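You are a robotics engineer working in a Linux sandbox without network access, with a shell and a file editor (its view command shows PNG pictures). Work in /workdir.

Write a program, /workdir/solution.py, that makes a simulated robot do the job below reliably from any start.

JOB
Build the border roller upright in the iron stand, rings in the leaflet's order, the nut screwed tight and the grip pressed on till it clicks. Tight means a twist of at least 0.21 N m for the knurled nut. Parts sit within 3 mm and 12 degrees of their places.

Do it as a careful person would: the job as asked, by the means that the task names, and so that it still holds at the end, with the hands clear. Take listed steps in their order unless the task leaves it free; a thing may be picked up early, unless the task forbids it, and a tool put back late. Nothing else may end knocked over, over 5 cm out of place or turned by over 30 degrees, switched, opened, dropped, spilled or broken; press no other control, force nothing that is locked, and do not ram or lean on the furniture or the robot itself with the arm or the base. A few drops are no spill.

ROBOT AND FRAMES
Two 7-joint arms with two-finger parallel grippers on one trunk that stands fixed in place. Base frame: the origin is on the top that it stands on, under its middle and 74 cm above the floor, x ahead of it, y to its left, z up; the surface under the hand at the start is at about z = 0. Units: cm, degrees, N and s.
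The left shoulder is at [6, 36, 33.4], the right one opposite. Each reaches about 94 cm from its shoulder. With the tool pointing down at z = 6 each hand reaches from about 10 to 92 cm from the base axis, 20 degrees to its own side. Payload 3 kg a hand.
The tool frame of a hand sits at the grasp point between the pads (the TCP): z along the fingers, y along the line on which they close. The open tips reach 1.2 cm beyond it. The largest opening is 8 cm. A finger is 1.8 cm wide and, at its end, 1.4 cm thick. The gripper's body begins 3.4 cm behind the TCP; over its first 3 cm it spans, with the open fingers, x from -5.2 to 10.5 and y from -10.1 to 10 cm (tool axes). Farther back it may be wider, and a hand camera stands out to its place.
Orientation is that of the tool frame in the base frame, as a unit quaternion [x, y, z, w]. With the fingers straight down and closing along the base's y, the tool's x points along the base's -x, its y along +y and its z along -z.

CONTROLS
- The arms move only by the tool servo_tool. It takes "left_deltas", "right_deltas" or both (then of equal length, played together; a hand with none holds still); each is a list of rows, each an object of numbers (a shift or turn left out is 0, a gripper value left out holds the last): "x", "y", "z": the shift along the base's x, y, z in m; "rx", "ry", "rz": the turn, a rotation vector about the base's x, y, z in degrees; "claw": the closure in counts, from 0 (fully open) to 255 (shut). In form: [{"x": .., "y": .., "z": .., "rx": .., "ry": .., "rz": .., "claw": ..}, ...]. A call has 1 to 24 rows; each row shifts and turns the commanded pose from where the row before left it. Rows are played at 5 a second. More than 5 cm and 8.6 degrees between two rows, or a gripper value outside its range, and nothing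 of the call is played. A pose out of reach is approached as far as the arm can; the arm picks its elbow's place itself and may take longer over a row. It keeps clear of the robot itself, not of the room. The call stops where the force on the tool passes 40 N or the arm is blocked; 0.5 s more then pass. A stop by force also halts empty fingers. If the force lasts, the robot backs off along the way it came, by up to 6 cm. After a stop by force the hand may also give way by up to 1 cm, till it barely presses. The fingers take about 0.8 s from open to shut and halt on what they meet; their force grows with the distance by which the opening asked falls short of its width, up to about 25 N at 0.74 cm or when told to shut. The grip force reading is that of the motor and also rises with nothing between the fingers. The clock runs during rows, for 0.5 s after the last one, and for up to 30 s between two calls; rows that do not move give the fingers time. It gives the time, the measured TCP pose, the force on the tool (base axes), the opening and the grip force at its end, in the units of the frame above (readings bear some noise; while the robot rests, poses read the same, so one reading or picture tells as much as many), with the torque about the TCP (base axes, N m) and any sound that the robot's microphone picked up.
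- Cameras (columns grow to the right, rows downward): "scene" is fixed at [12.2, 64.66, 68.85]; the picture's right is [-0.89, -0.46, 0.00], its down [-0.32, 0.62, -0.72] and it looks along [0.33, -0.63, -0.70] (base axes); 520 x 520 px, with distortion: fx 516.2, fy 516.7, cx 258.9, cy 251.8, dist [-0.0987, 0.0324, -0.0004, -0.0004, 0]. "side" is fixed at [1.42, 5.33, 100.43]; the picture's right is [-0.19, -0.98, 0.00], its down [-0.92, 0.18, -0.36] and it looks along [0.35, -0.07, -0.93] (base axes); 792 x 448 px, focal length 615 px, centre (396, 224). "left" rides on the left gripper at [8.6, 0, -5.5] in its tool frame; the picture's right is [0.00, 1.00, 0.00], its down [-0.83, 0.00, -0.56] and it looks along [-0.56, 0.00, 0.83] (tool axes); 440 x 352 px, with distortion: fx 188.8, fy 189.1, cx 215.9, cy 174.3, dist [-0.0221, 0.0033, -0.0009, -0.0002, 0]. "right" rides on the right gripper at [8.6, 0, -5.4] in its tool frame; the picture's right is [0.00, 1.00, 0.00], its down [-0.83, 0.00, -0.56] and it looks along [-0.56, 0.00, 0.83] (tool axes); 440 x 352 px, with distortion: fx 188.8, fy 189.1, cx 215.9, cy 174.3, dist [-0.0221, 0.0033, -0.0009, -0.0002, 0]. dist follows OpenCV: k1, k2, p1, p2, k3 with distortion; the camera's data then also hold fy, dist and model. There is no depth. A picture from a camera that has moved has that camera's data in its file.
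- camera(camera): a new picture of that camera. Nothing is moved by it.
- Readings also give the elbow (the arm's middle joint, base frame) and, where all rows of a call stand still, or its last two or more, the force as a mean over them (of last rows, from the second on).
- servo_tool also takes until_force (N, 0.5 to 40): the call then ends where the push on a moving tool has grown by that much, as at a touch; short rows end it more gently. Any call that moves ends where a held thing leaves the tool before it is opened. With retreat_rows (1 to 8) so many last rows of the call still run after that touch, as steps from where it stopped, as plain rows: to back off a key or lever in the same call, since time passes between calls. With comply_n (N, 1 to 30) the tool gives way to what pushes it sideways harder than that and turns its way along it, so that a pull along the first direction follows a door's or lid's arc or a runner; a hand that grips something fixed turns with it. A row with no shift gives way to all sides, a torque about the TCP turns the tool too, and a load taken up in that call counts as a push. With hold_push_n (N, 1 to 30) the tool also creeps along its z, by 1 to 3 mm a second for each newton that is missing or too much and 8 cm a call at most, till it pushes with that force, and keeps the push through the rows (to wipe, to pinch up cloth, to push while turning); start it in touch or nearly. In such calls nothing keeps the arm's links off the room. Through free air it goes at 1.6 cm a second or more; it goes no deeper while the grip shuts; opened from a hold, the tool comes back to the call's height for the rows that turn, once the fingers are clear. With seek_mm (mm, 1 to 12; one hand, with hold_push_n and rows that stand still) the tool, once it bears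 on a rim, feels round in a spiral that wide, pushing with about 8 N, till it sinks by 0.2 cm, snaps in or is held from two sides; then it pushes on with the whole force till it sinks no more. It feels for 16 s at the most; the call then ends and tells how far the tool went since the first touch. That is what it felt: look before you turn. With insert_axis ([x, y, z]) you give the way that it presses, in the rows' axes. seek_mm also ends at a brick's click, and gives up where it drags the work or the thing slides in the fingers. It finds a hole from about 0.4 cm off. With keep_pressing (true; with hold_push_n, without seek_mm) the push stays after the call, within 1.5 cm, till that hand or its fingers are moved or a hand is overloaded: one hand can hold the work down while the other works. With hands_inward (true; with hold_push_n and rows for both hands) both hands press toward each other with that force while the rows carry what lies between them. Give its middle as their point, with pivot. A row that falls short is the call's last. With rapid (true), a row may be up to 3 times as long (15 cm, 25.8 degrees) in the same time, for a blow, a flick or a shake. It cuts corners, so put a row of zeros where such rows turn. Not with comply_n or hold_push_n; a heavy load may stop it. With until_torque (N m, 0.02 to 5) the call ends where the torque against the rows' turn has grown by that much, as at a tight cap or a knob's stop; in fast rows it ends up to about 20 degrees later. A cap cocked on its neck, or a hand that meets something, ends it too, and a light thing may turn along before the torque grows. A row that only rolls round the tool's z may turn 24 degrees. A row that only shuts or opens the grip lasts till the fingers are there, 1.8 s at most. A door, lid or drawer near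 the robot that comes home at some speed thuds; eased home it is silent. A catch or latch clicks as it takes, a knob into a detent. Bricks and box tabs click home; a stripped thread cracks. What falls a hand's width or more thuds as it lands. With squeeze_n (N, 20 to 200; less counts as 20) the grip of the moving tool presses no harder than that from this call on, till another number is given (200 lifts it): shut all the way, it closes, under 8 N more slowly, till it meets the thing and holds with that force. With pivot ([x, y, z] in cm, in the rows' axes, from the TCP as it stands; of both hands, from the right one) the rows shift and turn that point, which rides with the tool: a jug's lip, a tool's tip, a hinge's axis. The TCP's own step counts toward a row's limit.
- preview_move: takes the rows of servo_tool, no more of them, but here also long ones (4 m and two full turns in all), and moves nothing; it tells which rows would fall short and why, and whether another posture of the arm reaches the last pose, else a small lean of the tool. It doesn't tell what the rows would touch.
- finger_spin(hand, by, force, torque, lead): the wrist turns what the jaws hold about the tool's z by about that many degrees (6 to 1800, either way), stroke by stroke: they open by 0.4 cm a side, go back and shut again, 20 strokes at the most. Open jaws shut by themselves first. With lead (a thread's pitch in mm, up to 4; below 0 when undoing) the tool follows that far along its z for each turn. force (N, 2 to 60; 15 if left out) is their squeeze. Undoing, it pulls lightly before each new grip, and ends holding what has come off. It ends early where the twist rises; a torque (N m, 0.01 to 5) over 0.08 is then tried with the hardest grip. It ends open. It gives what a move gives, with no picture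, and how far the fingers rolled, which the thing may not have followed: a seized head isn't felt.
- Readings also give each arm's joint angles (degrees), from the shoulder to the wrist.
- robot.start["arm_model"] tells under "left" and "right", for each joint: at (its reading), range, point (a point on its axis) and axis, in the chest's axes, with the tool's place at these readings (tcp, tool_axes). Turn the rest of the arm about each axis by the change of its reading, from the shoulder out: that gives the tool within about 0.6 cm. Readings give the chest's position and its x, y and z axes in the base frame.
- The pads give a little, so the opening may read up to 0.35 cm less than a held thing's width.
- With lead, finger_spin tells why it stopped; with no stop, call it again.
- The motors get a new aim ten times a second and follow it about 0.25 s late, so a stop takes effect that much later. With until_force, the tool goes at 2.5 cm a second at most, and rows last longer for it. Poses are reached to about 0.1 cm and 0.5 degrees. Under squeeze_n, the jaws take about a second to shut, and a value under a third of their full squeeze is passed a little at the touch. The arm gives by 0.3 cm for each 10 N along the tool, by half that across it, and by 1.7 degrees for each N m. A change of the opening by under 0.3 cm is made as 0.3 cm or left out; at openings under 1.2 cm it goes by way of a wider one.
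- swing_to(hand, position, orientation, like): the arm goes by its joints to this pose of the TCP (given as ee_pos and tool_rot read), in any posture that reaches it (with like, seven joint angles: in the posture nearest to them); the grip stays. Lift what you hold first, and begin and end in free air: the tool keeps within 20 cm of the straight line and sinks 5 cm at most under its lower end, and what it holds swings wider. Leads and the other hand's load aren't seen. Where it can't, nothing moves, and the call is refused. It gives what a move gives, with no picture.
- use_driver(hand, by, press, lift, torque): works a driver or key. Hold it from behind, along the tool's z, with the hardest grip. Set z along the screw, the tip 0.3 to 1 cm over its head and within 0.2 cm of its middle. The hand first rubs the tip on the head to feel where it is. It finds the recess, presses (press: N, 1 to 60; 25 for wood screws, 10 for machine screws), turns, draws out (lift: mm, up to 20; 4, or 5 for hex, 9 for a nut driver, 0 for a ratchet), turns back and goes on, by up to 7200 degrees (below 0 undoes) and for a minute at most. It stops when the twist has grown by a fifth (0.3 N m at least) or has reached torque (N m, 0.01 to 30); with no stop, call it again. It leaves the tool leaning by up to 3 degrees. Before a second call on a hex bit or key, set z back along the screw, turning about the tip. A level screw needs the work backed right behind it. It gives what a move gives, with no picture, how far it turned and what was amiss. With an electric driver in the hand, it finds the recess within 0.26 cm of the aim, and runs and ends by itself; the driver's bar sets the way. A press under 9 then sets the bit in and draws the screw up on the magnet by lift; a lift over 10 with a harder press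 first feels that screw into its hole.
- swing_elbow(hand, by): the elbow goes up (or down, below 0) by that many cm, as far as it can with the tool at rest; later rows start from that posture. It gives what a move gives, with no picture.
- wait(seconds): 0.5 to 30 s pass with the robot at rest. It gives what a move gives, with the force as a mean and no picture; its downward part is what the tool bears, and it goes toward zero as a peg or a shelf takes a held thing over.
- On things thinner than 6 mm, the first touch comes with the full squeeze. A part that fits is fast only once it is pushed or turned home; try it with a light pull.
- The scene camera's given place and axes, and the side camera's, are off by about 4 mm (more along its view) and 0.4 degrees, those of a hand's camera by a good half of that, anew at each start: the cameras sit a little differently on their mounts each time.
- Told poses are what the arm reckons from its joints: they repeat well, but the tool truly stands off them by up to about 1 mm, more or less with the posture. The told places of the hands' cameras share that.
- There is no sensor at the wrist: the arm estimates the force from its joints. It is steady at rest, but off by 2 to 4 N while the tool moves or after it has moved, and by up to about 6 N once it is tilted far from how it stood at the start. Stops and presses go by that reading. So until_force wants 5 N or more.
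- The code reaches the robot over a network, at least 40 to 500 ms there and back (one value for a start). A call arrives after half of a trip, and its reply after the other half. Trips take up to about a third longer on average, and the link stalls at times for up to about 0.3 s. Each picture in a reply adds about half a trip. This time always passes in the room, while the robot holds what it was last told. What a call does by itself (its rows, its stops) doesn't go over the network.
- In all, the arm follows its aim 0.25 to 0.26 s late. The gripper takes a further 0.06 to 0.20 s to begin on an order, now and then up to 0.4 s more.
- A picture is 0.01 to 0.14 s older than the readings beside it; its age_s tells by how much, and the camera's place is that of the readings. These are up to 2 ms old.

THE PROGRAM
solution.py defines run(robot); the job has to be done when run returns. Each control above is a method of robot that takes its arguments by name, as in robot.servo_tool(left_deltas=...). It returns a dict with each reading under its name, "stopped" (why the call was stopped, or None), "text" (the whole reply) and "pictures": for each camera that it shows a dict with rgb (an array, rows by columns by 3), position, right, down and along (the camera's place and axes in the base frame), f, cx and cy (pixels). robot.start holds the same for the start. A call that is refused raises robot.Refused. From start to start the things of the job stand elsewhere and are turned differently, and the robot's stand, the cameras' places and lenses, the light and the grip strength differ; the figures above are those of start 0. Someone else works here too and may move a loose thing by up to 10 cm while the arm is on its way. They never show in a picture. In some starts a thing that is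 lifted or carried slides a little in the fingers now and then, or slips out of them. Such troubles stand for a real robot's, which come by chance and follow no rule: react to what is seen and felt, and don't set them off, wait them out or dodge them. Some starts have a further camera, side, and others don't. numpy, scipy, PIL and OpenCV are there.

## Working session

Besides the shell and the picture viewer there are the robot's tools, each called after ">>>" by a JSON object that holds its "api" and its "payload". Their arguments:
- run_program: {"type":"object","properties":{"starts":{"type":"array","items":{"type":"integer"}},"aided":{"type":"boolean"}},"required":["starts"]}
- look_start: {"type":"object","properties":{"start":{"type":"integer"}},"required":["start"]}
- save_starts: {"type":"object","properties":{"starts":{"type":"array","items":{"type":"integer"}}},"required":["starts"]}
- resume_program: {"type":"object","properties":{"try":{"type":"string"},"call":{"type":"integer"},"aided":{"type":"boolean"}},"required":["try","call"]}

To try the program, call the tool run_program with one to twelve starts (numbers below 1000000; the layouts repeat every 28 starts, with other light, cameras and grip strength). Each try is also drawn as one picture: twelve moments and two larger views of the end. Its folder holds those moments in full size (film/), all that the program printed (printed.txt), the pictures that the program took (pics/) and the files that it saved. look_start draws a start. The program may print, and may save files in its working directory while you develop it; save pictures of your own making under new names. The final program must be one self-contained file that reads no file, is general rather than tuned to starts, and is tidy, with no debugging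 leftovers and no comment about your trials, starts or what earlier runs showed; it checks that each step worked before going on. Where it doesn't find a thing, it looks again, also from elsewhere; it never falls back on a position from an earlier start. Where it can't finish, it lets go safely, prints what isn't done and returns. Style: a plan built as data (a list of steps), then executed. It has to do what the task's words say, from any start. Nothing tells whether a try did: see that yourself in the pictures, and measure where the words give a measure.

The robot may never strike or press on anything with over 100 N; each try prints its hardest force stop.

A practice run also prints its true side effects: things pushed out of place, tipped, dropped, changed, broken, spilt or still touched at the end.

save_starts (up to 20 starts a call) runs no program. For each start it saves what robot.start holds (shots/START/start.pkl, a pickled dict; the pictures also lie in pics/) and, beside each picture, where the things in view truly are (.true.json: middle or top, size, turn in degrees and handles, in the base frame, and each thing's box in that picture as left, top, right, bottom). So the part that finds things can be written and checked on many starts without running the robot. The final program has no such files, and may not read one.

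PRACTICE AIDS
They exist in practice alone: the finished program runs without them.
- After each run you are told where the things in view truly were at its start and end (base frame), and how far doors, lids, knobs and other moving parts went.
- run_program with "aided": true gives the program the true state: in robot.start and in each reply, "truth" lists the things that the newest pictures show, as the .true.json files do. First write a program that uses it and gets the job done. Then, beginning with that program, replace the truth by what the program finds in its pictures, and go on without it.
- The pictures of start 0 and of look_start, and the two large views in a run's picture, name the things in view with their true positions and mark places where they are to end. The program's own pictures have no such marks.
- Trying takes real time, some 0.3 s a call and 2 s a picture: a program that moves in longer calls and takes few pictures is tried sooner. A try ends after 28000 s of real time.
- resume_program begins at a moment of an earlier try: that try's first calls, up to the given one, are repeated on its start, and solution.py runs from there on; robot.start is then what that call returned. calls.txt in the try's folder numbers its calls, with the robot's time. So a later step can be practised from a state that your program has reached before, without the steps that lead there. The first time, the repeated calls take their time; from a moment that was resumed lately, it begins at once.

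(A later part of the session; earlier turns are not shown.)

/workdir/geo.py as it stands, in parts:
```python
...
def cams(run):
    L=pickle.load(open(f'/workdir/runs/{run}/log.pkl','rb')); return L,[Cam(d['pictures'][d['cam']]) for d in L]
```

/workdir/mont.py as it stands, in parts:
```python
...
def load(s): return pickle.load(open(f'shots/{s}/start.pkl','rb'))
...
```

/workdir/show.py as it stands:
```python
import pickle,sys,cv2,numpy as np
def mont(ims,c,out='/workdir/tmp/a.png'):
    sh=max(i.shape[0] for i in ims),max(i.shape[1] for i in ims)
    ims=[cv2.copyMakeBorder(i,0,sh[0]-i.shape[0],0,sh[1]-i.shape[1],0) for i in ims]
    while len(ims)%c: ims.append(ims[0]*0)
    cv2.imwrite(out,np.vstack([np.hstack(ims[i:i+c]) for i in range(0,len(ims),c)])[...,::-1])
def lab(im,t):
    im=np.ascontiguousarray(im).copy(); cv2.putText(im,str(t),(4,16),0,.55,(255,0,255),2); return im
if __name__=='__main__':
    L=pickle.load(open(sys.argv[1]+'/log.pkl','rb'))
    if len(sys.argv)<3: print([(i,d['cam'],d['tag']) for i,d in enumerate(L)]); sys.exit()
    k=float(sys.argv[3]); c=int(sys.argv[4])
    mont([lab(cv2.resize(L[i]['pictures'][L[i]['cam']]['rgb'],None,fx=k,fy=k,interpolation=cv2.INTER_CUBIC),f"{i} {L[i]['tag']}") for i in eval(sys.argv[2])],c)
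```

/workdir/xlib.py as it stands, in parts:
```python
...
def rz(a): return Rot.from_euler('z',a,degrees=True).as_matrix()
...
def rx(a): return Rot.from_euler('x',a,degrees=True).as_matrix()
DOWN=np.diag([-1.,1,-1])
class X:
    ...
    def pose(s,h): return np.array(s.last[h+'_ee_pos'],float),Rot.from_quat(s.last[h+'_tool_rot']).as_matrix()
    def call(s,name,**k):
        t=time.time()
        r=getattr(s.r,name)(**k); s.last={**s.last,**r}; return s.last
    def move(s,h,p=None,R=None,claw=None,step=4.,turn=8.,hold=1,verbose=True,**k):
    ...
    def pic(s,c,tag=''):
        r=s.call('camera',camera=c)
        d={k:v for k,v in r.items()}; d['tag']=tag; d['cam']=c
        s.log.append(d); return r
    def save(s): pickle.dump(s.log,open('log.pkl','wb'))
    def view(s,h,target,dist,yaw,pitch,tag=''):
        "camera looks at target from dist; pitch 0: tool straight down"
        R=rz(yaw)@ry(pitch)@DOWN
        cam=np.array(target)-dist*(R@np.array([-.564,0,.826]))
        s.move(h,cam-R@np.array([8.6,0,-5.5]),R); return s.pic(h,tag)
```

View /workdir/tmp/a.png

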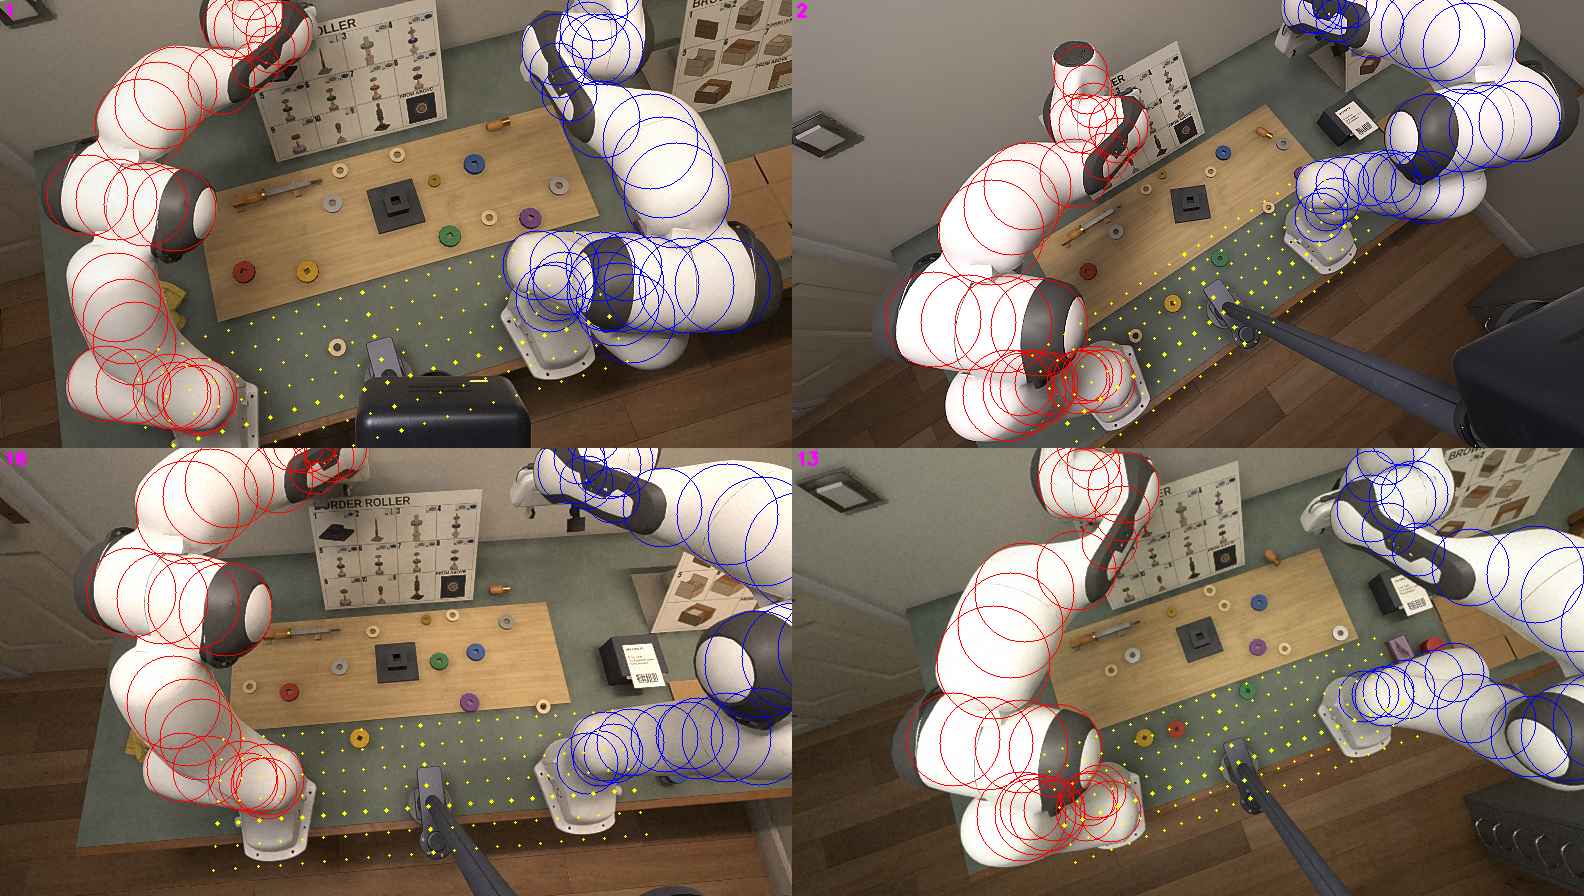

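View /workdir/tmp/b.png

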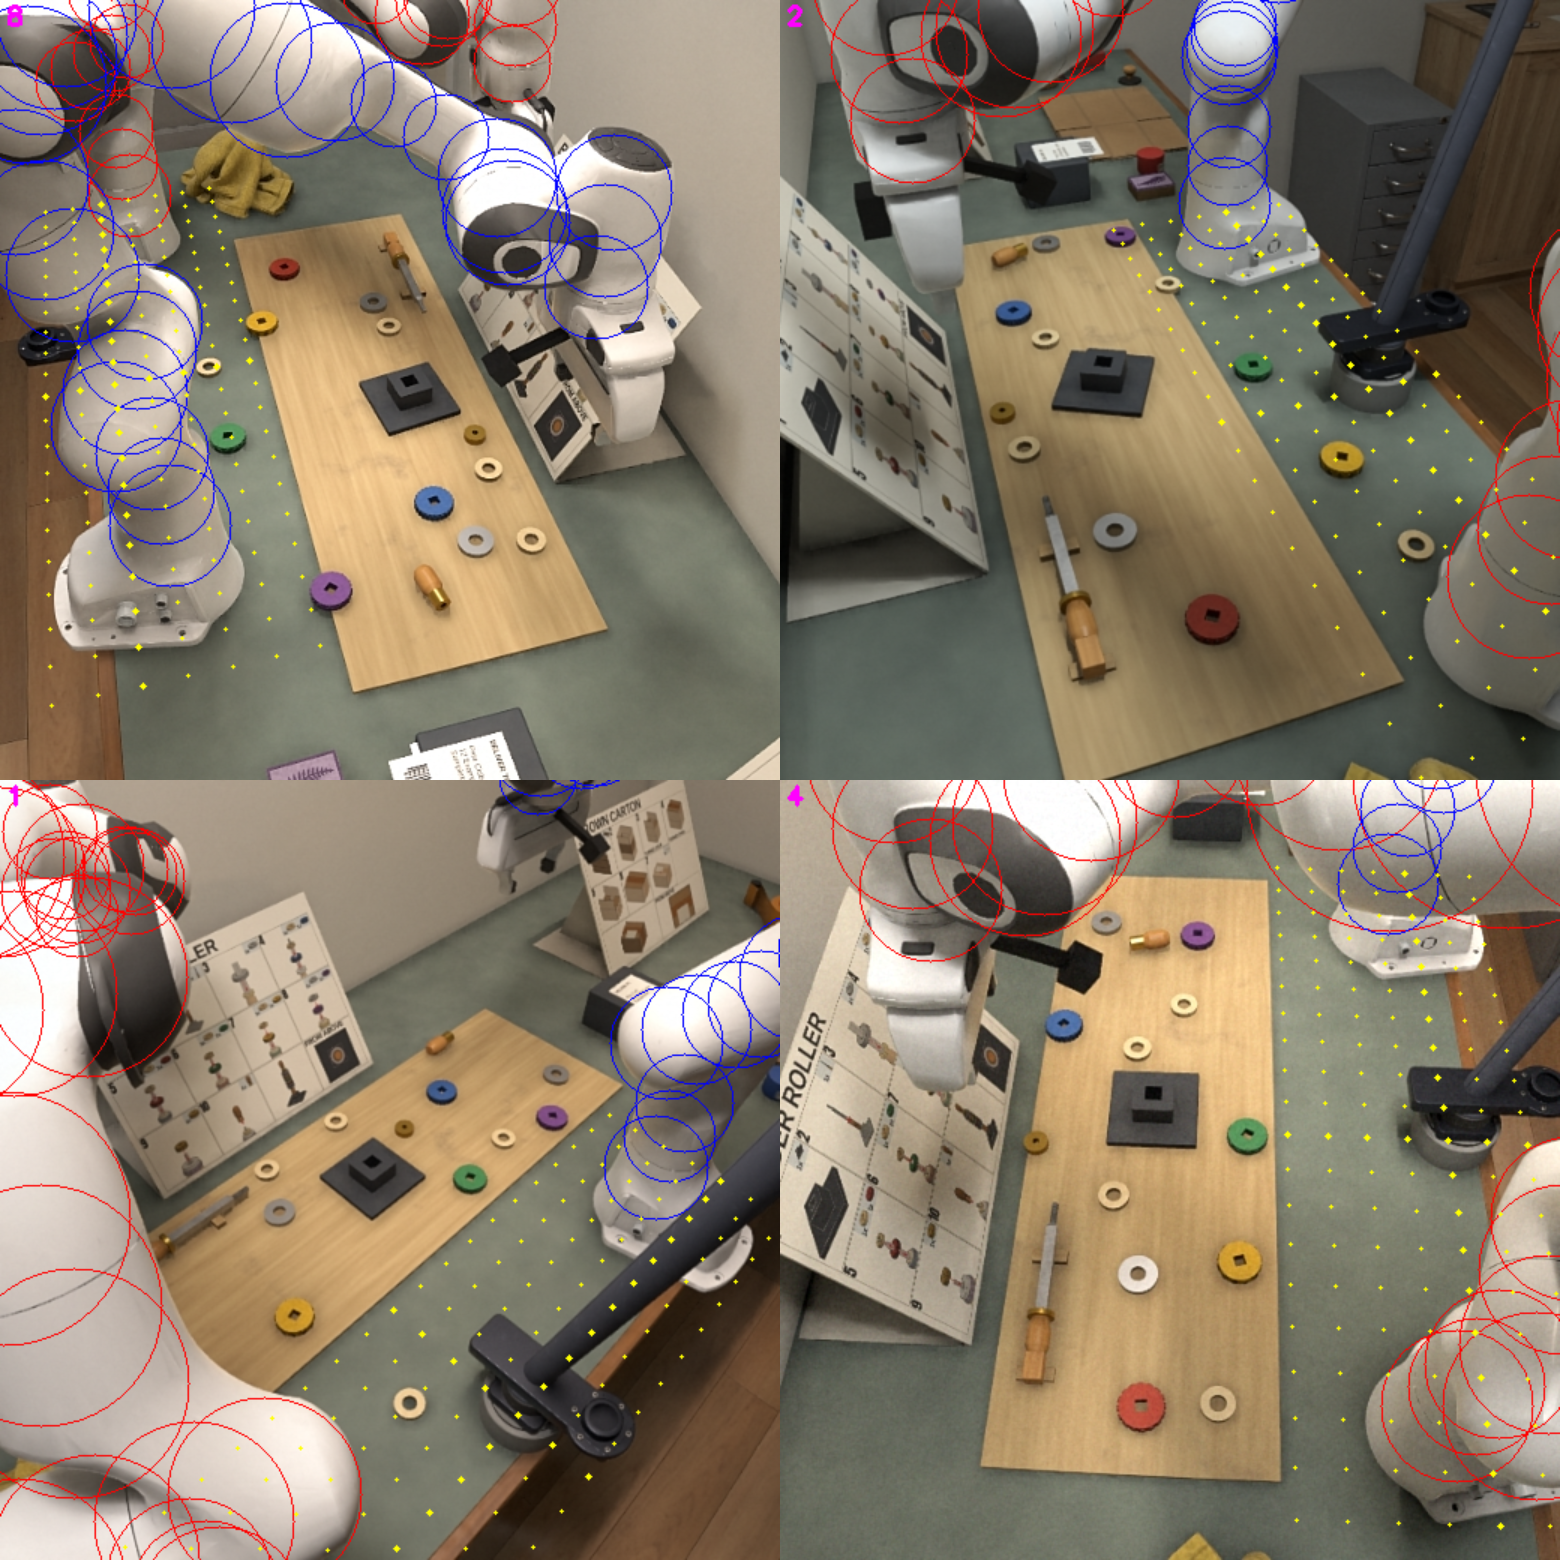

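```bash
cd /workdir; cat > tmp/k.py <<'E'
import sys; sys.path.insert(0,'/workdir')
from geo import *
from scipy.spatial.transform import Rotation as Rot
np.set_printoptions(precision=1,suppress=True,linewidth=200)
class Arm:
    def __init__(s,m):
        s.P=np.array(m['point'])+[0,0,33.4]; s.A=np.array(m['axis']); s.A/=np.linalg.norm(s.A,axis=1)[:,None]; s.q0=np.radians(m['at']); s.tcp=np.array(m['tcp'])+[0,0,33.4]; s.R=np.array(m['tool_axes']).T
    def fk(s,q):
        R=np.eye(3);t=np.zeros(3);P=[];A=[]
        for i in range(7):
            P.append(R@s.P[i]+t);A.append(R@s.A[i])
            r=Rot.from_rotvec(s.A[i]*(q[i]-s.q0[i])).as_matrix()
            t=t+R@(s.P[i]-r@s.P[i]);R=R@r
        p=R@s.tcp+t;P=np.array(P);A=np.array(A)
        return p,R@s.R,np.r_[np.cross(A,p-P).T/100,A.T]
    def go(s,q,p,R,w,bias=0,qb=None):
        p0,R0,_=s.fk(q); rv=Rot.from_matrix(R@R0.T).as_rotvec()
        n=int(max(1,np.ceil(np.linalg.norm(p-p0)/4),np.ceil(np.degrees(np.linalg.norm(rv))/8)))*2
        for k in range(1,n+1):
            for _ in range(2):
                a,b,J=s.fk(q)
                e=np.r_[(p0+(p-p0)*k/n-a)/100,Rot.from_matrix(Rot.from_rotvec(rv*k/n).as_matrix()@R0@b.T).as_rotvec()]
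                Ji=(w[:,None]*J.T)@np.linalg.inv(J@(w[:,None]*J.T)+1e-6*np.eye(6))
                q=q+Ji@e
                if bias: q=q+bias*(np.eye(7)-Ji@J)@(qb-q)
        return q
if __name__=='__main__':
  L,C=cams('005_start0'); st=pickle.load(open('/workdir/shots/0/start.pkl','rb'))
  for h in('left','right'):
    a=Arm(st['arm_model'][h]); q=a.q0
    for d in L:
        if d['cam']!=h: continue
        qr=np.radians(d[h+'_joint angles']); p=np.array(d[h+'_ee_pos']);R=Rot.from_quat(d[h+'_tool_rot']).as_matrix()
        qq=a.go(q,p,R,np.ones(7))
        print(h,np.degrees(qr),np.degrees(qq-qr),(a.fk(qr)[0]-p)*10); q=qr
E
python3 tmp/k.py
```

```text
left [  7.4 -34.8   2.5 156.8   1.7  57.9   8.6] [ 0.1 -0.  -0.1  0.  -0.1 -0.   0.1] [0.2 0.2 0. ]
left [  5.4  17.3   1.5 138.6  -1.   24.1   7.8] [ 0.1 -0.  -0.1  0.   0.  -0.  -0.1] [ 0.1 -0.2  0.1]
left [  6.3  16.3   1.4 148.9  -1.4  14.7   9.1] [ 0.   0.  -0.1  0.  -0.2 -0.1  0. ] [ 0.2 -0.4  0.3]
left [ 12.2  18.    2.6 137.5  -2.   24.6  16.6] [ 0.1  0.   0.   0.   0.  -0.1 -0. ] [ 0.1  0.9 -0. ]
left [ 14.   16.9   2.5 147.8  -2.8  15.3  19.2] [ 0.1  0.   0.   0.  -0.1 -0.1  0.1] [-0.1  0.7 -0.1]
left [ 18.8  19.8   3.8 134.5  -2.9  25.9  25. ] [ 0.1 -0.  -0.  -0.  -0.  -0.1  0. ] [-0.5  0.5 -0.5]
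left [ 21.5  18.7   3.7 144.4  -3.9  17.   28.8] [-0.1 -0.  -0.  -0.  -0.1  0.  -0. ] [-0.5 -0.4 -0.3]
left [ 12.  -14.3   0.1 157.6   0.1  37.   11.9] [ 0.1  0.1 -0.1 -0.1  0.   0.   0. ] [-0.3 -0.4 -0. ]
left [ 22.2  14.4   5.7 153.3  -7.   12.4  34.7] [-0.   0.1  0.1 -0.1  0.  -0.  -0. ] [-0.4  0.4  0.1]
left [  7.3   8.    4.1 166.3  -5.6   5.7  16.9] [ 0.1 -0.  -0.2  0.  -0.5 -0.2  0.5] [-0.6 -0.1 -0.3]
left [  5.3 -32.1   5.6 163.6   3.9  48.6   7. ] [-0.6  0.   0.6 -0.   0.4  0.1 -0.3] [ 0.2 -0.2  0.3]
right [ 11.5 -17.9  18.4 160.1   9.2  37.3  21.7] [ 0.8  0.1 -0.9 -0.  -0.4 -0.   0.3] [-0.1 -0.  -0. ]
right [  8.4  15.7  10.1 154.9 -16.   10.   33.9] [-0.4  0.1  0.3 -0.  -0.4 -0.   0.4] [ 0.2 -0.3  0.4]
right [-18.4   8.3   9.8 165.6 -12.5   6.3   3.8] [-0.4  0.   0.3  0.1 -0.8 -0.1  0.5] [ 0.5 -0.2  0.1]
right [-18.    6.9   0.8 168.5   1.5   4.7  31.3] [-0.1  0.1 -0.1 -0.  -1.  -0.   0.7] [ 0.  -0.1  0.2]
right [ 10.1 -17.5  16.7 159.8   8.5  37.2  19.3] [-0.4  0.   0.5 -0.   0.2  0.2 -0.2] [ 0.5 -0.2  0.4]
right [ 19.2  19.2  21.2 135.5 -15.3  27.4  53.1] [-0.6  0.1  0.6 -0.  -0.5  0.1  0.4] [0.4 0.  0.4]
right [ 22.6  15.9  22.  143.7 -16.   22.4  58.8] [-0.2  0.1  0.2 -0.1 -0.2  0.1  0.1] [-0.3 -0.1  0.1]
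right [ 19.8   1.8  18.5 129.7 -22.7  34.7  55.1] [-0.2 -0.   0.2 -0.  -0.1  0.   0.1] [-0.4  0.5 -0.2]
right [ 12.1  14.3  13.4 135.5 -19.1  22.1  42. ] [-0.2  0.   0.1  0.  -0.2  0.1  0.1] [0.2 0.5 0.3]
right [  9.4   8.2  15.8 123.7 -10.4  39.8  32.7] [-0.2  0.1  0.3 -0.1 -0.2  0.   0.1] [-0.2 -0.4  0. ]
right [ 26.8  30.7  17.3 108.6 -25.5  37.1  60.9] [ 1.2 -0.2 -1.3  0.   1.  -0.3 -0.6] [-0.6  0.1 -0.1]
right [ 24.1  27.   19.3  96.7 -19.6  51.8  52.2] [-0.3  0.1  0.4 -0.1 -0.3  0.2  0.3] [ 0.2 -0.1 -0. ]
```

```bash
cd /workdir; cat > e2.py <<'E'
def run(robot):
    x=X(robot)
    x.move('left',[45,25,30]); x.move('right',[40,-35,35])
    p0,R0=x.pose('left')
    for i in range(3):
        r=x.call('servo_tool',left_deltas=[{'x':0.}]*2); print('still',r['left_ee_pos'],r['left_tool_rot'],r['left_force'])
    for d in (.0002,.0002,.0002,.0005,.0005,-.0005,-.0005,-.0002,-.0002,-.0002):
        r=x.call('servo_tool',left_deltas=[{'x':d,'y':d}]); print(d,r['left_ee_pos'],r['left_tool_rot'],r['left_force'])
    for d in (.2,.2,.2,.5,-.2,-.2,-.2,-.5):
        r=x.call('servo_tool',left_deltas=[{'rz':d,'ry':d}]); print(d,r['left_ee_pos'],Rot.from_matrix(x.pose('left')[1]@R0.T).as_rotvec(degrees=True).round(2),r['left_force'])
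    R=rz(90)@DOWN
    y=33.5-10
    x.move('left',[47.5,y,12],R,claw=130,hold=3); x.pic('left','hover')
    x.move('left',[47.5,y,2.2],R,until_force=8); x.pic('left','down')
    x.move('left',[47.5,y,2.2],R)
    r=x.call('servo_tool',left_deltas=[{'claw':255}]); print(r['text']); x.pic('left','gripped')
    x.move('left',[47.5,y,22],R); x.pic('left','lifted')
    R2=rx(-90)@R
    x.move('left',[40,12,22],R2); x.pic('left','upright')
    x.move('left',[37,-2,16],R2); x.move('left',[37,-2,15],R2);x.move('left',[37,-2,15],R2); x.pic('left','above'); x.pic('scene'); x.pic('side')
    x.view('right',[37,-2,5],25,90,-25,'obs')
    x.view('right',[37,-2,5],17,90,-25,'obs')
    x.move('left',[37,-2,13.9],R2,until_force=6,step=.2); x.pic('right','touch')
    print(x.last['text'])
    x.save()
E
cat xlib.py e2.py > solution.py
```

```text
(no output)
```

>>> {"api": "run_program", "payload": {"starts": [0], "aided": true}}

```text
start 0: the program ran to its end; ended at 52 s after 46 calls; force stops 0; side effects: roller spindle is still touched; picture: runs/007_start0/film.png
truly, at the start (base frame, cm): iron stand middle [37.0, -2.0, 2.5], turned -90.0 degrees; roller spindle middle [47.5, 23.0, 2.2], turned -97.0 degrees; metal flange middle [37.2, 16.1, 1.0], turned -170.0 degrees; bar ring middle [46.9, -6.4, 1.2], turned 97.0 degrees; wooden spacer middle [24.2, 30.6, 1.0], turned -148.0 degrees; dot ring middle [17.6, 12.8, 0.6], turned 71.0 degrees; wooden spacer middle [50.3, 5.4, 1.0], turned -49.0 degrees; leaf ring middle [21.4, -11.9, 1.1], turned 56.0 degrees; wooden spacer middle [36.5, -32.7, 1.0], turned -91.0 degrees; diamond ring middle [33.4, 28.5, 1.2], turned -77.0 degrees; wooden spacer middle [37.4, -23.9, 1.0], turned 81.0 degrees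; cross ring middle [46.3, -36.3, 1.2], turned 79.0 degrees; metal flange middle [28.9, -32.2, 1.0], turned -122.0 degrees; knurled nut middle [37.0, -18.4, 1.1], turned -1.0 degrees; wooden grip middle [35.1, -40.6, 1.9], turned 129.0 degrees; border roller leaflet middle [64.2, -2.0, 13.3], turned -90.0 degrees
truly, at the end (base frame, cm): iron stand middle [37.0, -2.0, 2.5], turned -90.0 degrees; roller spindle middle [37.0, -2.0, 14.4], turned -90.0 degrees; metal flange middle [37.2, 16.1, 1.0], turned -170.0 degrees; bar ring middle [46.9, -6.4, 1.2], turned 97.0 degrees; wooden spacer middle [24.2, 30.6, 1.0], turned -148.0 degrees; dot ring middle [17.6, 12.8, 0.6], turned 71.0 degrees; wooden spacer middle [50.3, 5.4, 1.0], turned -49.0 degrees; leaf ring middle [21.4, -11.9, 1.1], turned 56.0 degrees; wooden spacer middle [36.5, -32.7, 1.0], turned -91.0 degrees; diamond ring middle [33.4, 28.5, 1.2], turned -77.0 degrees; wooden spacer middle [37.4, -23.9, 1.0], turned 81.0 degrees; cross ring middle [46.3, -36.3, 1.2], turned 79.0 degrees; metal flange middle [28.9, -32.2, 1.0], turned -122.0 degrees; knurled nut middle [37.0, -18.4, 1.1], turned -1.0 degrees; wooden grip middle [35.1, -40.6, 1.9], turned 129.0 degrees; border roller board middle [37.0, -2.0, 0.8], turned -90.0 degrees
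5] [0.23 0.57 0.46] [-0.1, -0.4, 0.6]
-0.5 [44.97, 24.98, 30.04] [0. 0. 0.] [0.8, -0.5, 1.6]
left t 25.9 to [47.5 23.5 12. ] err [0.03 0.06 0.  ] 0.18 F [0.0, -0.1, 1.7] w 3.94 stop None q [0.9, 5.3, 15.2, 150.2, -3.5, 24.7, 109.3] []
left t 30.9 to [47.5 23.5  2.2] err [-0.05  0.01  0.01] 0.18 F [-0.2, -0.9, 1.6] w 3.94 stop None q [12.8, 22.8, 2.6, 147.4, -6.4, 9.9, 111.7] []
left t 32.4 to [47.5 23.5  2.2] err [ 0.01 -0.08  0.02] 0.18 F [0.2, 0.0, 1.7] w 3.94 stop None q [13.8, 22.9, 2.1, 147.2, -5.1, 9.9, 110.8] []
clock: 33.7
left_ee_pos: [47.49, 23.47, 2.21]
left_tool_rot: [-0.706, 0.708, -0.003, 0.0]
left_force: [0.5, -0.7, -0.9]
left_mean force: [0.24, -0.68, 0.54]
left_moment: [-0.07, 0.15, 0.0]
left_width: 1.21
left_finger_force: 25.5
left_joint angles: [13.2, 22.9, 2.5, 147.4, -5.0, 9.5, 110.2]
left_elbow: [25.32, 31.11, 59.3]
right_ee_pos: [40.0, -35.01, 35.01]
right_tool_rot: [0.0, 1.0, 0.0, 0.0]
right_force: [0.5, -0.8, 0.4]
right_mean force: [0.47, -0.84, 0.34]
right_moment: [0.12, 0.13, 0.12]
right_width: 8.0
right_finger_force: 0.1
right_joint angles: [1.2, -38.8, 0.4, 151.9, 0.3, 66.8, 1.4]
right_elbow: [-7.39, -36.19, 63.2]
left joints allow a turn about the tool's z of: [360.0, -60.0]
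chest position: [0.01, 0.02, 33.4]
chest axes: [[1.0, 0.0, 0.0], [0.0, 1.0, 0.0], [0.0, 0.0, 1.0]]
left t 35.8 to [47.5 23.5 22. ] err [0.01 0.03 0.01] 0.38 F [-0.4, -0.6, -0.9] w 1.21 stop None q [16.4, -9.5, 0.3, 147.8, 0.5, 41.9, 106.5] []
left t 39.2 to [40. 12. 22.] err [ 0.    0.   -0.01] 0.43 F [4.5, -2.5, -1.4] w 1.21 stop None q [28.0, 5.5, -21.7, 156.1, 96.8, 89.5, 18.8] []
left t 41.2 to [37. -2. 16.] err [-0.07  0.03 -0.06] 0.23 F [3.1, -1.8, 0.1] w 1.21 stop None q [37.9, 19.5, -7.2, 149.1, 120.8, 86.3, 11.2] []
left t 42.3 to [37. -2. 15.] err [0.04 0.02 0.04] 0.23 F [2.2, -4.0, 1.7] w 1.21 stop None q [37.6, 21.3, -7.1, 148.3, 120.8, 87.0, 10.3] []
left t 43.3 to [37. -2. 15.] err [-0.05 -0.03  0.01] 0.23 F [3.7, -1.8, 0.4] w 1.21 stop None q [37.7, 21.3, -6.9, 148.6, 121.5, 86.9, 10.1] []
right t 47.3 to [ 37.   -13.39  16.41] err [ 0.04 -0.05 -0.02] 0.15 F [-0.8, -1.8, 1.5] w 8.0 stop None q [69.3, -13.9, -35.7, 164.0, 44.2, 18.2, -97.7] []
right t 49.0 to [37.   -6.51 12.32] err [-0.01  0.05 -0.02] 0.15 F [-0.7, -1.1, 0.6] w 8.0 stop None q [82.2, 4.5, -35.9, 152.4, 75.8, 20.1, -114.8] []
left t 51.2 to [37.  -2.  13.9] err [ 0.03 -0.01  0.05] 0.23 F [3.6, -3.0, 0.8] w 1.21 stop None q [37.3, 23.5, -6.8, 147.5, 120.9, 87.8, 9.3] []
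taken
```

```bash
cd /workdir; sed -n 3,23p runs/007_start0/printed.txt; python3 show.py runs/007_start0 "range(10)" 0.9 4; cat > run.sh <<'E'
E
rm run.sh
```

```text
still [45.03, 24.97, 29.96] [0.0, 1.0, 0.0, 0.0] [1.2, -0.6, 0.0]
still [45.03, 24.97, 29.96] [0.0, 1.0, 0.0, 0.0] [1.2, -0.7, -0.3]
still [45.03, 24.97, 29.96] [0.0, 1.0, 0.0, 0.0] [1.1, -0.6, -0.4]
0.0002 [45.03, 24.97, 29.96] [0.0, 1.0, 0.0, 0.0] [1.2, -0.7, -0.3]
0.0002 [45.03, 24.97, 29.96] [0.0, 1.0, 0.0, 0.0] [1.1, -0.5, -0.2]
0.0002 [45.03, 24.97, 29.96] [0.0, 1.0, 0.0, 0.0] [1.3, -0.9, -0.1]
0.0005 [45.08, 25.1, 29.95] [0.0, 1.0, 0.0, 0.0] [1.4, -1.7, 1.9]
0.0005 [45.16, 25.14, 30.07] [0.0, 1.0, 0.0, 0.0] [0.3, -2.0, 0.3]
-0.0005 [45.05, 25.12, 30.03] [0.0, 1.0, 0.0, 0.0] [0.3, -1.0, -0.2]
-0.0005 [45.05, 25.12, 30.04] [0.0, 1.0, 0.0, 0.0] [0.2, -1.1, -0.1]
-0.0002 [45.05, 25.03, 30.03] [0.0, 1.0, 0.0, 0.0] [0.2, 1.0, -0.2]
-0.0002 [45.05, 25.04, 30.03] [0.0, 1.0, 0.0, 0.0] [0.1, 0.7, -0.2]
-0.0002 [44.97, 24.98, 30.05] [0.0, 1.0, 0.0, 0.0] [0.5, 0.3, 1.2]
0.2 [44.97, 24.98, 30.06] [0. 0. 0.] [0.7, 0.4, 1.4]
0.2 [44.98, 24.99, 30.06] [-0.34  0.46  0.46] [1.4, -0.8, 2.5]
0.2 [44.98, 24.99, 30.05] [-0.23  0.46  0.46] [1.4, -1.0, 2.2]
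0.5 [45.0, 24.98, 30.06] [0.   1.15 1.03] [1.0, 0.8, 1.4]
-0.2 [44.99, 24.98, 30.05] [0.   1.15 1.03] [0.9, 0.8, 1.2]
-0.2 [44.98, 24.98, 30.04] [0.23 0.57 0.46] [0.2, -0.7, 0.6]
-0.2 [44.98, 24.98, 30.05] [0.23 0.57 0.46] [-0.1, -0.4, 0.6]
-0.5 [44.97, 24.98, 30.04] [0. 0. 0.] [0.8, -0.5, 1.6]
```

View /workdir/tmp/a.png

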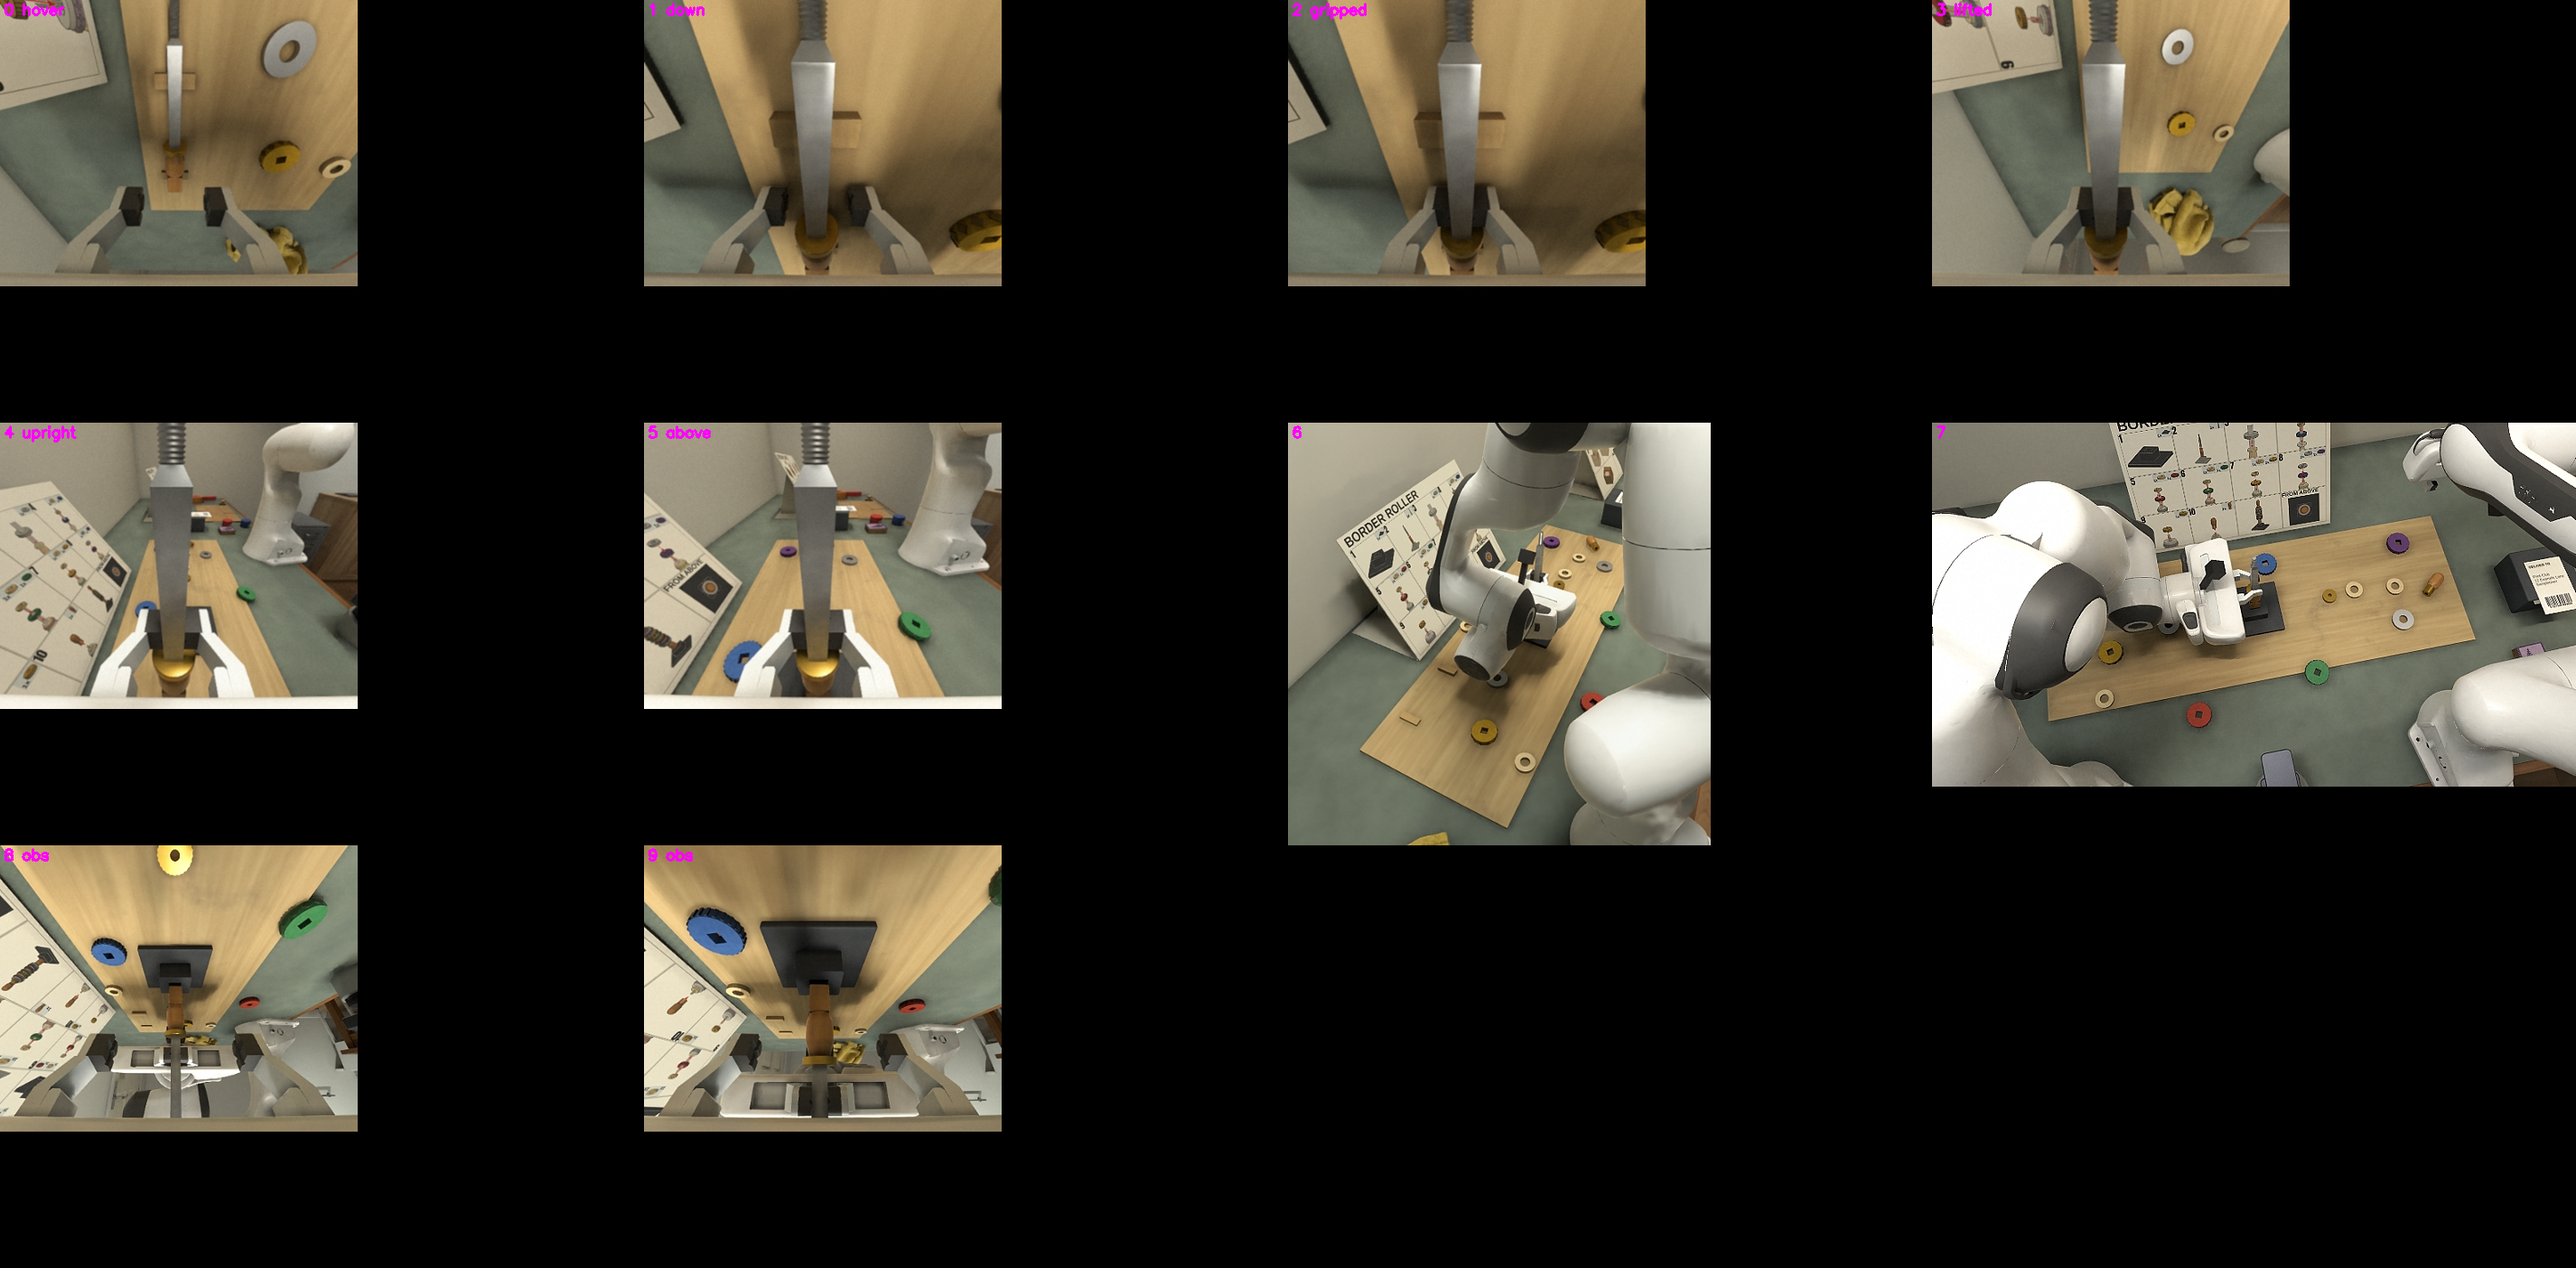

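```bash
cd /workdir; tail -3 runs/007_start0/calls.txt; cat > e3.py <<'E'
def tr(x,names):
    return [(t['name'],t['centre'],t['yaw'],t['tilt']) for t in x.last['truth'] if t['name'] in names]
def run(robot):
    x=X(robot); x.call('wait',seconds=.5)
    x.move('right',[38,-30,30],DOWN)
    R2=rx(-90)@rz(90)@DOWN
    r=x.move('left',[37,-2,10.5],R2,until_force=8,step=.4); print(r['text'][:300])
    x.call('servo_tool',left_deltas=[{'claw':130}])
    p,_=x.pose('left')
    x.move('left',p+[0,8,0]); x.pic('left','released'); x.move('left',p+[0,14,12]);x.pic('left','released'); print(tr(x,['roller spindle','iron stand']))
    x.move('left',[37.2,22,28],DOWN,claw=60)
    # flange
    x.move('left',[37.2,16.1,8]); x.pic('left','hover')
    x.move('left',[37.2,16.1,1.9]); 
    r=x.call('servo_tool',left_deltas=[{'claw':255}]); print(r['left_width']); x.pic('left','grip')
    x.move('left',[37.2,16.1,29]); x.move('left',[37,-2,29]); x.pic('left','above'); x.move('left',[37,-2,24.5]); x.pic('left','above')
    r=x.move('left',[37,-2,19.3],until_force=6,step=.5); x.pic('left','on'); print(r['text'][:300])
    r=x.call('servo_tool',left_deltas=[{'claw':80},{'x':0.},{'x':0.}]); print(r['text']); 
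    x.move('left',[37,-2,29]); x.pic('left','after'); print(tr(x,['roller spindle','iron stand','metal flange']))
    x.move('left',[38,30,30])
    # ring
    R=rz(7+90)@DOWN
    x.move('right',[46.9,-12,30],R,claw=40); x.move('right',[46.9,-12,30],rz(7+90)@DOWN)
    x.save()
E
cat xlib.py e3.py > solution.py; sed -i "s/^    # ring/    x.save();return/" solution.py
```

```text
44 49.1 s camera
45 51.2 s servo_tool
46 51.4 s camera
```

>>> {"api": "resume_program", "payload": {"try": "runs/007_start0", "call": 45, "aided": true}}

```text
start 0: the program ran to its end; ended at 87 s after 25 calls; force stops 0; side effects: none; picture: runs/008_start0/film.png
truly, at the start (base frame, cm): iron stand middle [37.0, -2.0, 2.5], turned -90.0 degrees; roller spindle middle [47.5, 23.0, 2.2], turned -97.0 degrees; metal flange middle [37.2, 16.1, 1.0], turned -170.0 degrees; bar ring middle [46.9, -6.4, 1.2], turned 97.0 degrees; wooden spacer middle [24.2, 30.6, 1.0], turned -148.0 degrees; dot ring middle [17.6, 12.8, 0.6], turned 71.0 degrees; wooden spacer middle [50.3, 5.4, 1.0], turned -49.0 degrees; leaf ring middle [21.4, -11.9, 1.1], turned 56.0 degrees; wooden spacer middle [36.5, -32.7, 1.0], turned -91.0 degrees; diamond ring middle [33.4, 28.5, 1.2], turned -77.0 degrees; wooden spacer middle [37.4, -23.9, 1.0], turned 81.0 degrees; cross ring middle [46.3, -36.3, 1.2], turned 79.0 degrees; metal flange middle [28.9, -32.2, 1.0], turned -122.0 degrees; knurled nut middle [37.0, -18.4, 1.1], turned -1.0 degrees; wooden grip middle [35.1, -40.6, 1.9], turned 129.0 degrees; border roller leaflet middle [64.2, -2.0, 13.3], turned -90.0 degrees
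truly, at the end (base frame, cm): iron stand middle [37.0, -2.0, 2.5], turned -90.0 degrees; roller spindle middle [37.0, -2.0, 12.1], turned -90.0 degrees; metal flange middle [37.0, -2.1, 9.6], turned -165.0 degrees; bar ring middle [46.9, -6.4, 1.2], turned 97.0 degrees; wooden spacer middle [24.2, 30.6, 1.0], turned -148.0 degrees; dot ring middle [17.6, 12.8, 0.6], turned 71.0 degrees; wooden spacer middle [50.3, 5.4, 1.0], turned -49.0 degrees; leaf ring middle [21.4, -11.9, 1.1], turned 56.0 degrees; wooden spacer middle [36.5, -32.7, 1.0], turned -91.0 degrees; diamond ring middle [33.4, 28.5, 1.2], turned -77.0 degrees; wooden spacer middle [37.4, -23.9, 1.0], turned 81.0 degrees; cross ring middle [46.3, -36.3, 1.2], turned 79.0 degrees; metal flange middle [28.9, -32.2, 1.0], turned -122.0 degrees; knurled nut middle [37.0, -18.4, 1.1], turned -1.0 degrees; wooden grip middle [35.1, -40.6, 1.9], turned 129.0 degrees; address label middle [28.5, -61.5, 7.5], turned -90.0 degrees
 -33.4, 3.6, 158.7, 2.2, 54.9, 22.4] []
left t 68.6 to [37.2 16.1  8. ] err [-0.05  0.04 -0.1 ] 0.26 F [1.7, 1.5, 2.7] w 6.11 stop None q [21.7, 5.6, 9.7, 161.0, -5.0, 13.6, 36.2] []
left t 70.1 to [37.2 16.1  1.9] err [0.04 0.01 0.06] 0.16 F [-0.5, -0.7, 1.3] w 6.11 stop None q [27.6, 19.1, 1.7, 157.8, -14.0, 3.3, 43.2] []
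4.28
left t 74.3 to [37.2 16.1 29. ] err [-0.02 -0.01 -0.02] 0.00 F [0.7, -1.4, -0.1] w 4.28 stop None q [22.9, -29.0, 9.7, 153.8, 5.4, 55.1, 28.2] []
left t 76.2 to [37. -2. 29.] err [ 0.02 -0.03 -0.01] 0.11 F [0.5, 0.4, 0.2] w 4.28 stop None q [27.0, -7.4, 23.4, 133.0, 3.4, 53.9, 48.1] []
left t 77.7 to [37.  -2.  24.5] err [ 0.01  0.02 -0.04] 0.00 F [1.3, -1.3, -0.1] w 4.28 stop None q [26.8, -3.3, 24.0, 136.0, 1.6, 47.1, 49.6] []
left t 81.0 to [37.  -2.  19.3] err [0.06 0.   0.  ] 0.11 F [0.1, 0.5, 1.2] w 4.28 stop None q [26.7, 2.8, 24.0, 138.3, -2.1, 39.3, 52.3] []
clock: 81.0
left_ee_pos: [37.06, -2.0, 19.3]
left_tool_rot: [0.0, 1.0, 0.002, 0.001]
left_force: [0.1, 0.5, 1.2]
left_moment: [-0.05, 0.16, 0.08]
left_width: 4.28
left_finger_force: 25.0
left_joint angles: [26.7, 2.8, 24.0, 138.3, -2.1, 39.3, 52.3]
left_elbow: [12.59, 28.9, 64.6]
right_ee_pos: [38.0
clock: 82.7
left_ee_pos: [37.06, -2.0, 19.31]
left_tool_rot: [0.001, 1.0, 0.002, 0.001]
left_force: [0.1, 0.5, 1.2]
left_mean force: [0.02, 0.5, 1.06]
left_moment: [-0.04, 0.16, 0.08]
left_width: 5.49
left_finger_force: 0.2
left_joint angles: [26.7, 2.8, 24.0, 138.2, -2.1, 39.3, 52.3]
left_elbow: [12.59, 28.9, 64.6]
right_ee_pos: [38.03, -30.02, 30.01]
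right_tool_rot: [0.0, 1.0, 0.0, 0.001]
right_force: [-1.0, 0.2, -0.7]
right_mean force: [-0.96, 0.11, -0.62]
right_moment: [-0.15, -0.12, 0.13]
right_width: 8.0
right_finger_force: 0.0
right_joint angles: [13.8, -39.1, -3.1, 159.6, -2.3, 59.4, 12.5]
right_elbow: [-7.07, -39.69, 63.1]
left joints allow a turn about the tool's z of: [260.0, -60.0]
chest position: [0.01, 0.02, 33.4]
chest axes: [[1.0, 0.0, 0.0], [0.0, 1.0, 0.0], [0.0, 0.0, 1.0]]
heard: thud
left t 84.1 to [37. -2. 29.] err [-0.08  0.03  0.03] 0.00 F [0.1, -1.5, -0.3] w 5.49 stop None q [26.7, -7.6, 23.7, 133.1, 3.6, 54.0, 48.1] []
[('iron stand', [37.0, -2.0, 2.5], -90.0, 0), ('roller spindle', [37.0, -2.0, 12.1], -90.0, 0), ('metal flange', [37.0, -2.1, 9.6], -165.0, 0), ('metal flange', [28.9, -32.2, 1.0], -122.0, 0)]
left t 87.0 to [38. 30. 30.] err [-0.02 -0.08 -0.03] 0.11 F [0.9, -0.9, 0.8] w 5.49 stop None q [13.8, -39.1, -2.9, 159.7, -2.3, 59.4, 12.7] []
```

```bash
cd /workdir; head -20 runs/008_start0/printed.txt | cut -c1-200; python3 show.py runs/008_start0 "[0,1,3,4,5,7]" 1.2 3
```

```text
right t 55.6 to [ 38. -30.  30.] err [-0.01 -0.07  0.02] 0.26 F [0.6, -0.2, -0.8] w 8.0 stop None q [13.7, -39.2, -3.2, 159.7, -2.3, 59.4, 12.6] []
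left t 57.9 to [37.  -2.  10.5] err [ 0.04 -0.01  1.15] 0.32 F [1.4, -1.4, 4.0] w 1.21 stop stopped in row 8 (left hand): the force on the tool changed by as much as was asked; the commanded pose now 
clock: 57.9
left_ee_pos: [37.04, -2.01, 11.65]
left_tool_rot: [0.5, -0.498, 0.502, 0.5]
left_force: [1.4, -1.4, 4.0]
left_moment: [-0.01, 0.04, -0.17]
left_width: 1.21
left_finger_force: 24.5
left_joint angles: [36.7, 27.9, -6.3, 145.8, 121.6, 89.4, 7.0]
left_elbow: [24.18, 23.61, 57.5]
right_ee_pos
left t 60.4 to [37.05  5.99 11.65] err [-0.08  0.02 -0.05] 0.23 F [2.5, -2.8, -0.2] w 3.91 stop None q [30.3, 26.6, -12.2, 151.0, 110.0, 94.3, 4.6] []
left t 62.3 to [37.05 11.99 23.65] err [0.05 0.02 0.05] 0.23 F [2.2, -3.3, 1.5] w 3.91 stop None q [25.3, -1.7, -18.7, 161.7, 96.4, 87.3, 19.7] []
[('iron stand', [37.0, -2.0, 2.5], -90.0, 0), ('roller spindle', [37.0, -2.0, 12.1], -90.0, 0)]
left t 66.5 to [37.2 22.  28. ] err [ 0.06 -0.1   0.06] 0.43 F [1.8, -0.3, -0.9] w 6.11 stop None q [20.8, -33.4, 3.6, 158.7, 2.2, 54.9, 22.4] []
left t 68.6 to [37.2 16.1  8. ] err [-0.05  0.04 -0.1 ] 0.26 F [1.7, 1.5, 2.7] w 6.11 stop None q [21.7, 5.6, 9.7, 161.0, -5.0, 13.6, 36.2] []
left t 70.1 to [37.2 16.1  1.9] err [0.04 0.01 0.06] 0.16 F [-0.5, -0.7, 1.3] w 6.11 stop None q [27.6, 19.1, 1.7, 157.8, -14.0, 3.3, 43.2] []
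4.28
left t 74.3 to [37.2 16.1 29. ] err [-0.02 -0.01 -0.02] 0.00 F [0.7, -1.4, -0.1] w 4.28 stop None q [22.9, -29.0, 9.7, 153.8, 5.4, 55.1, 28.2] []
```

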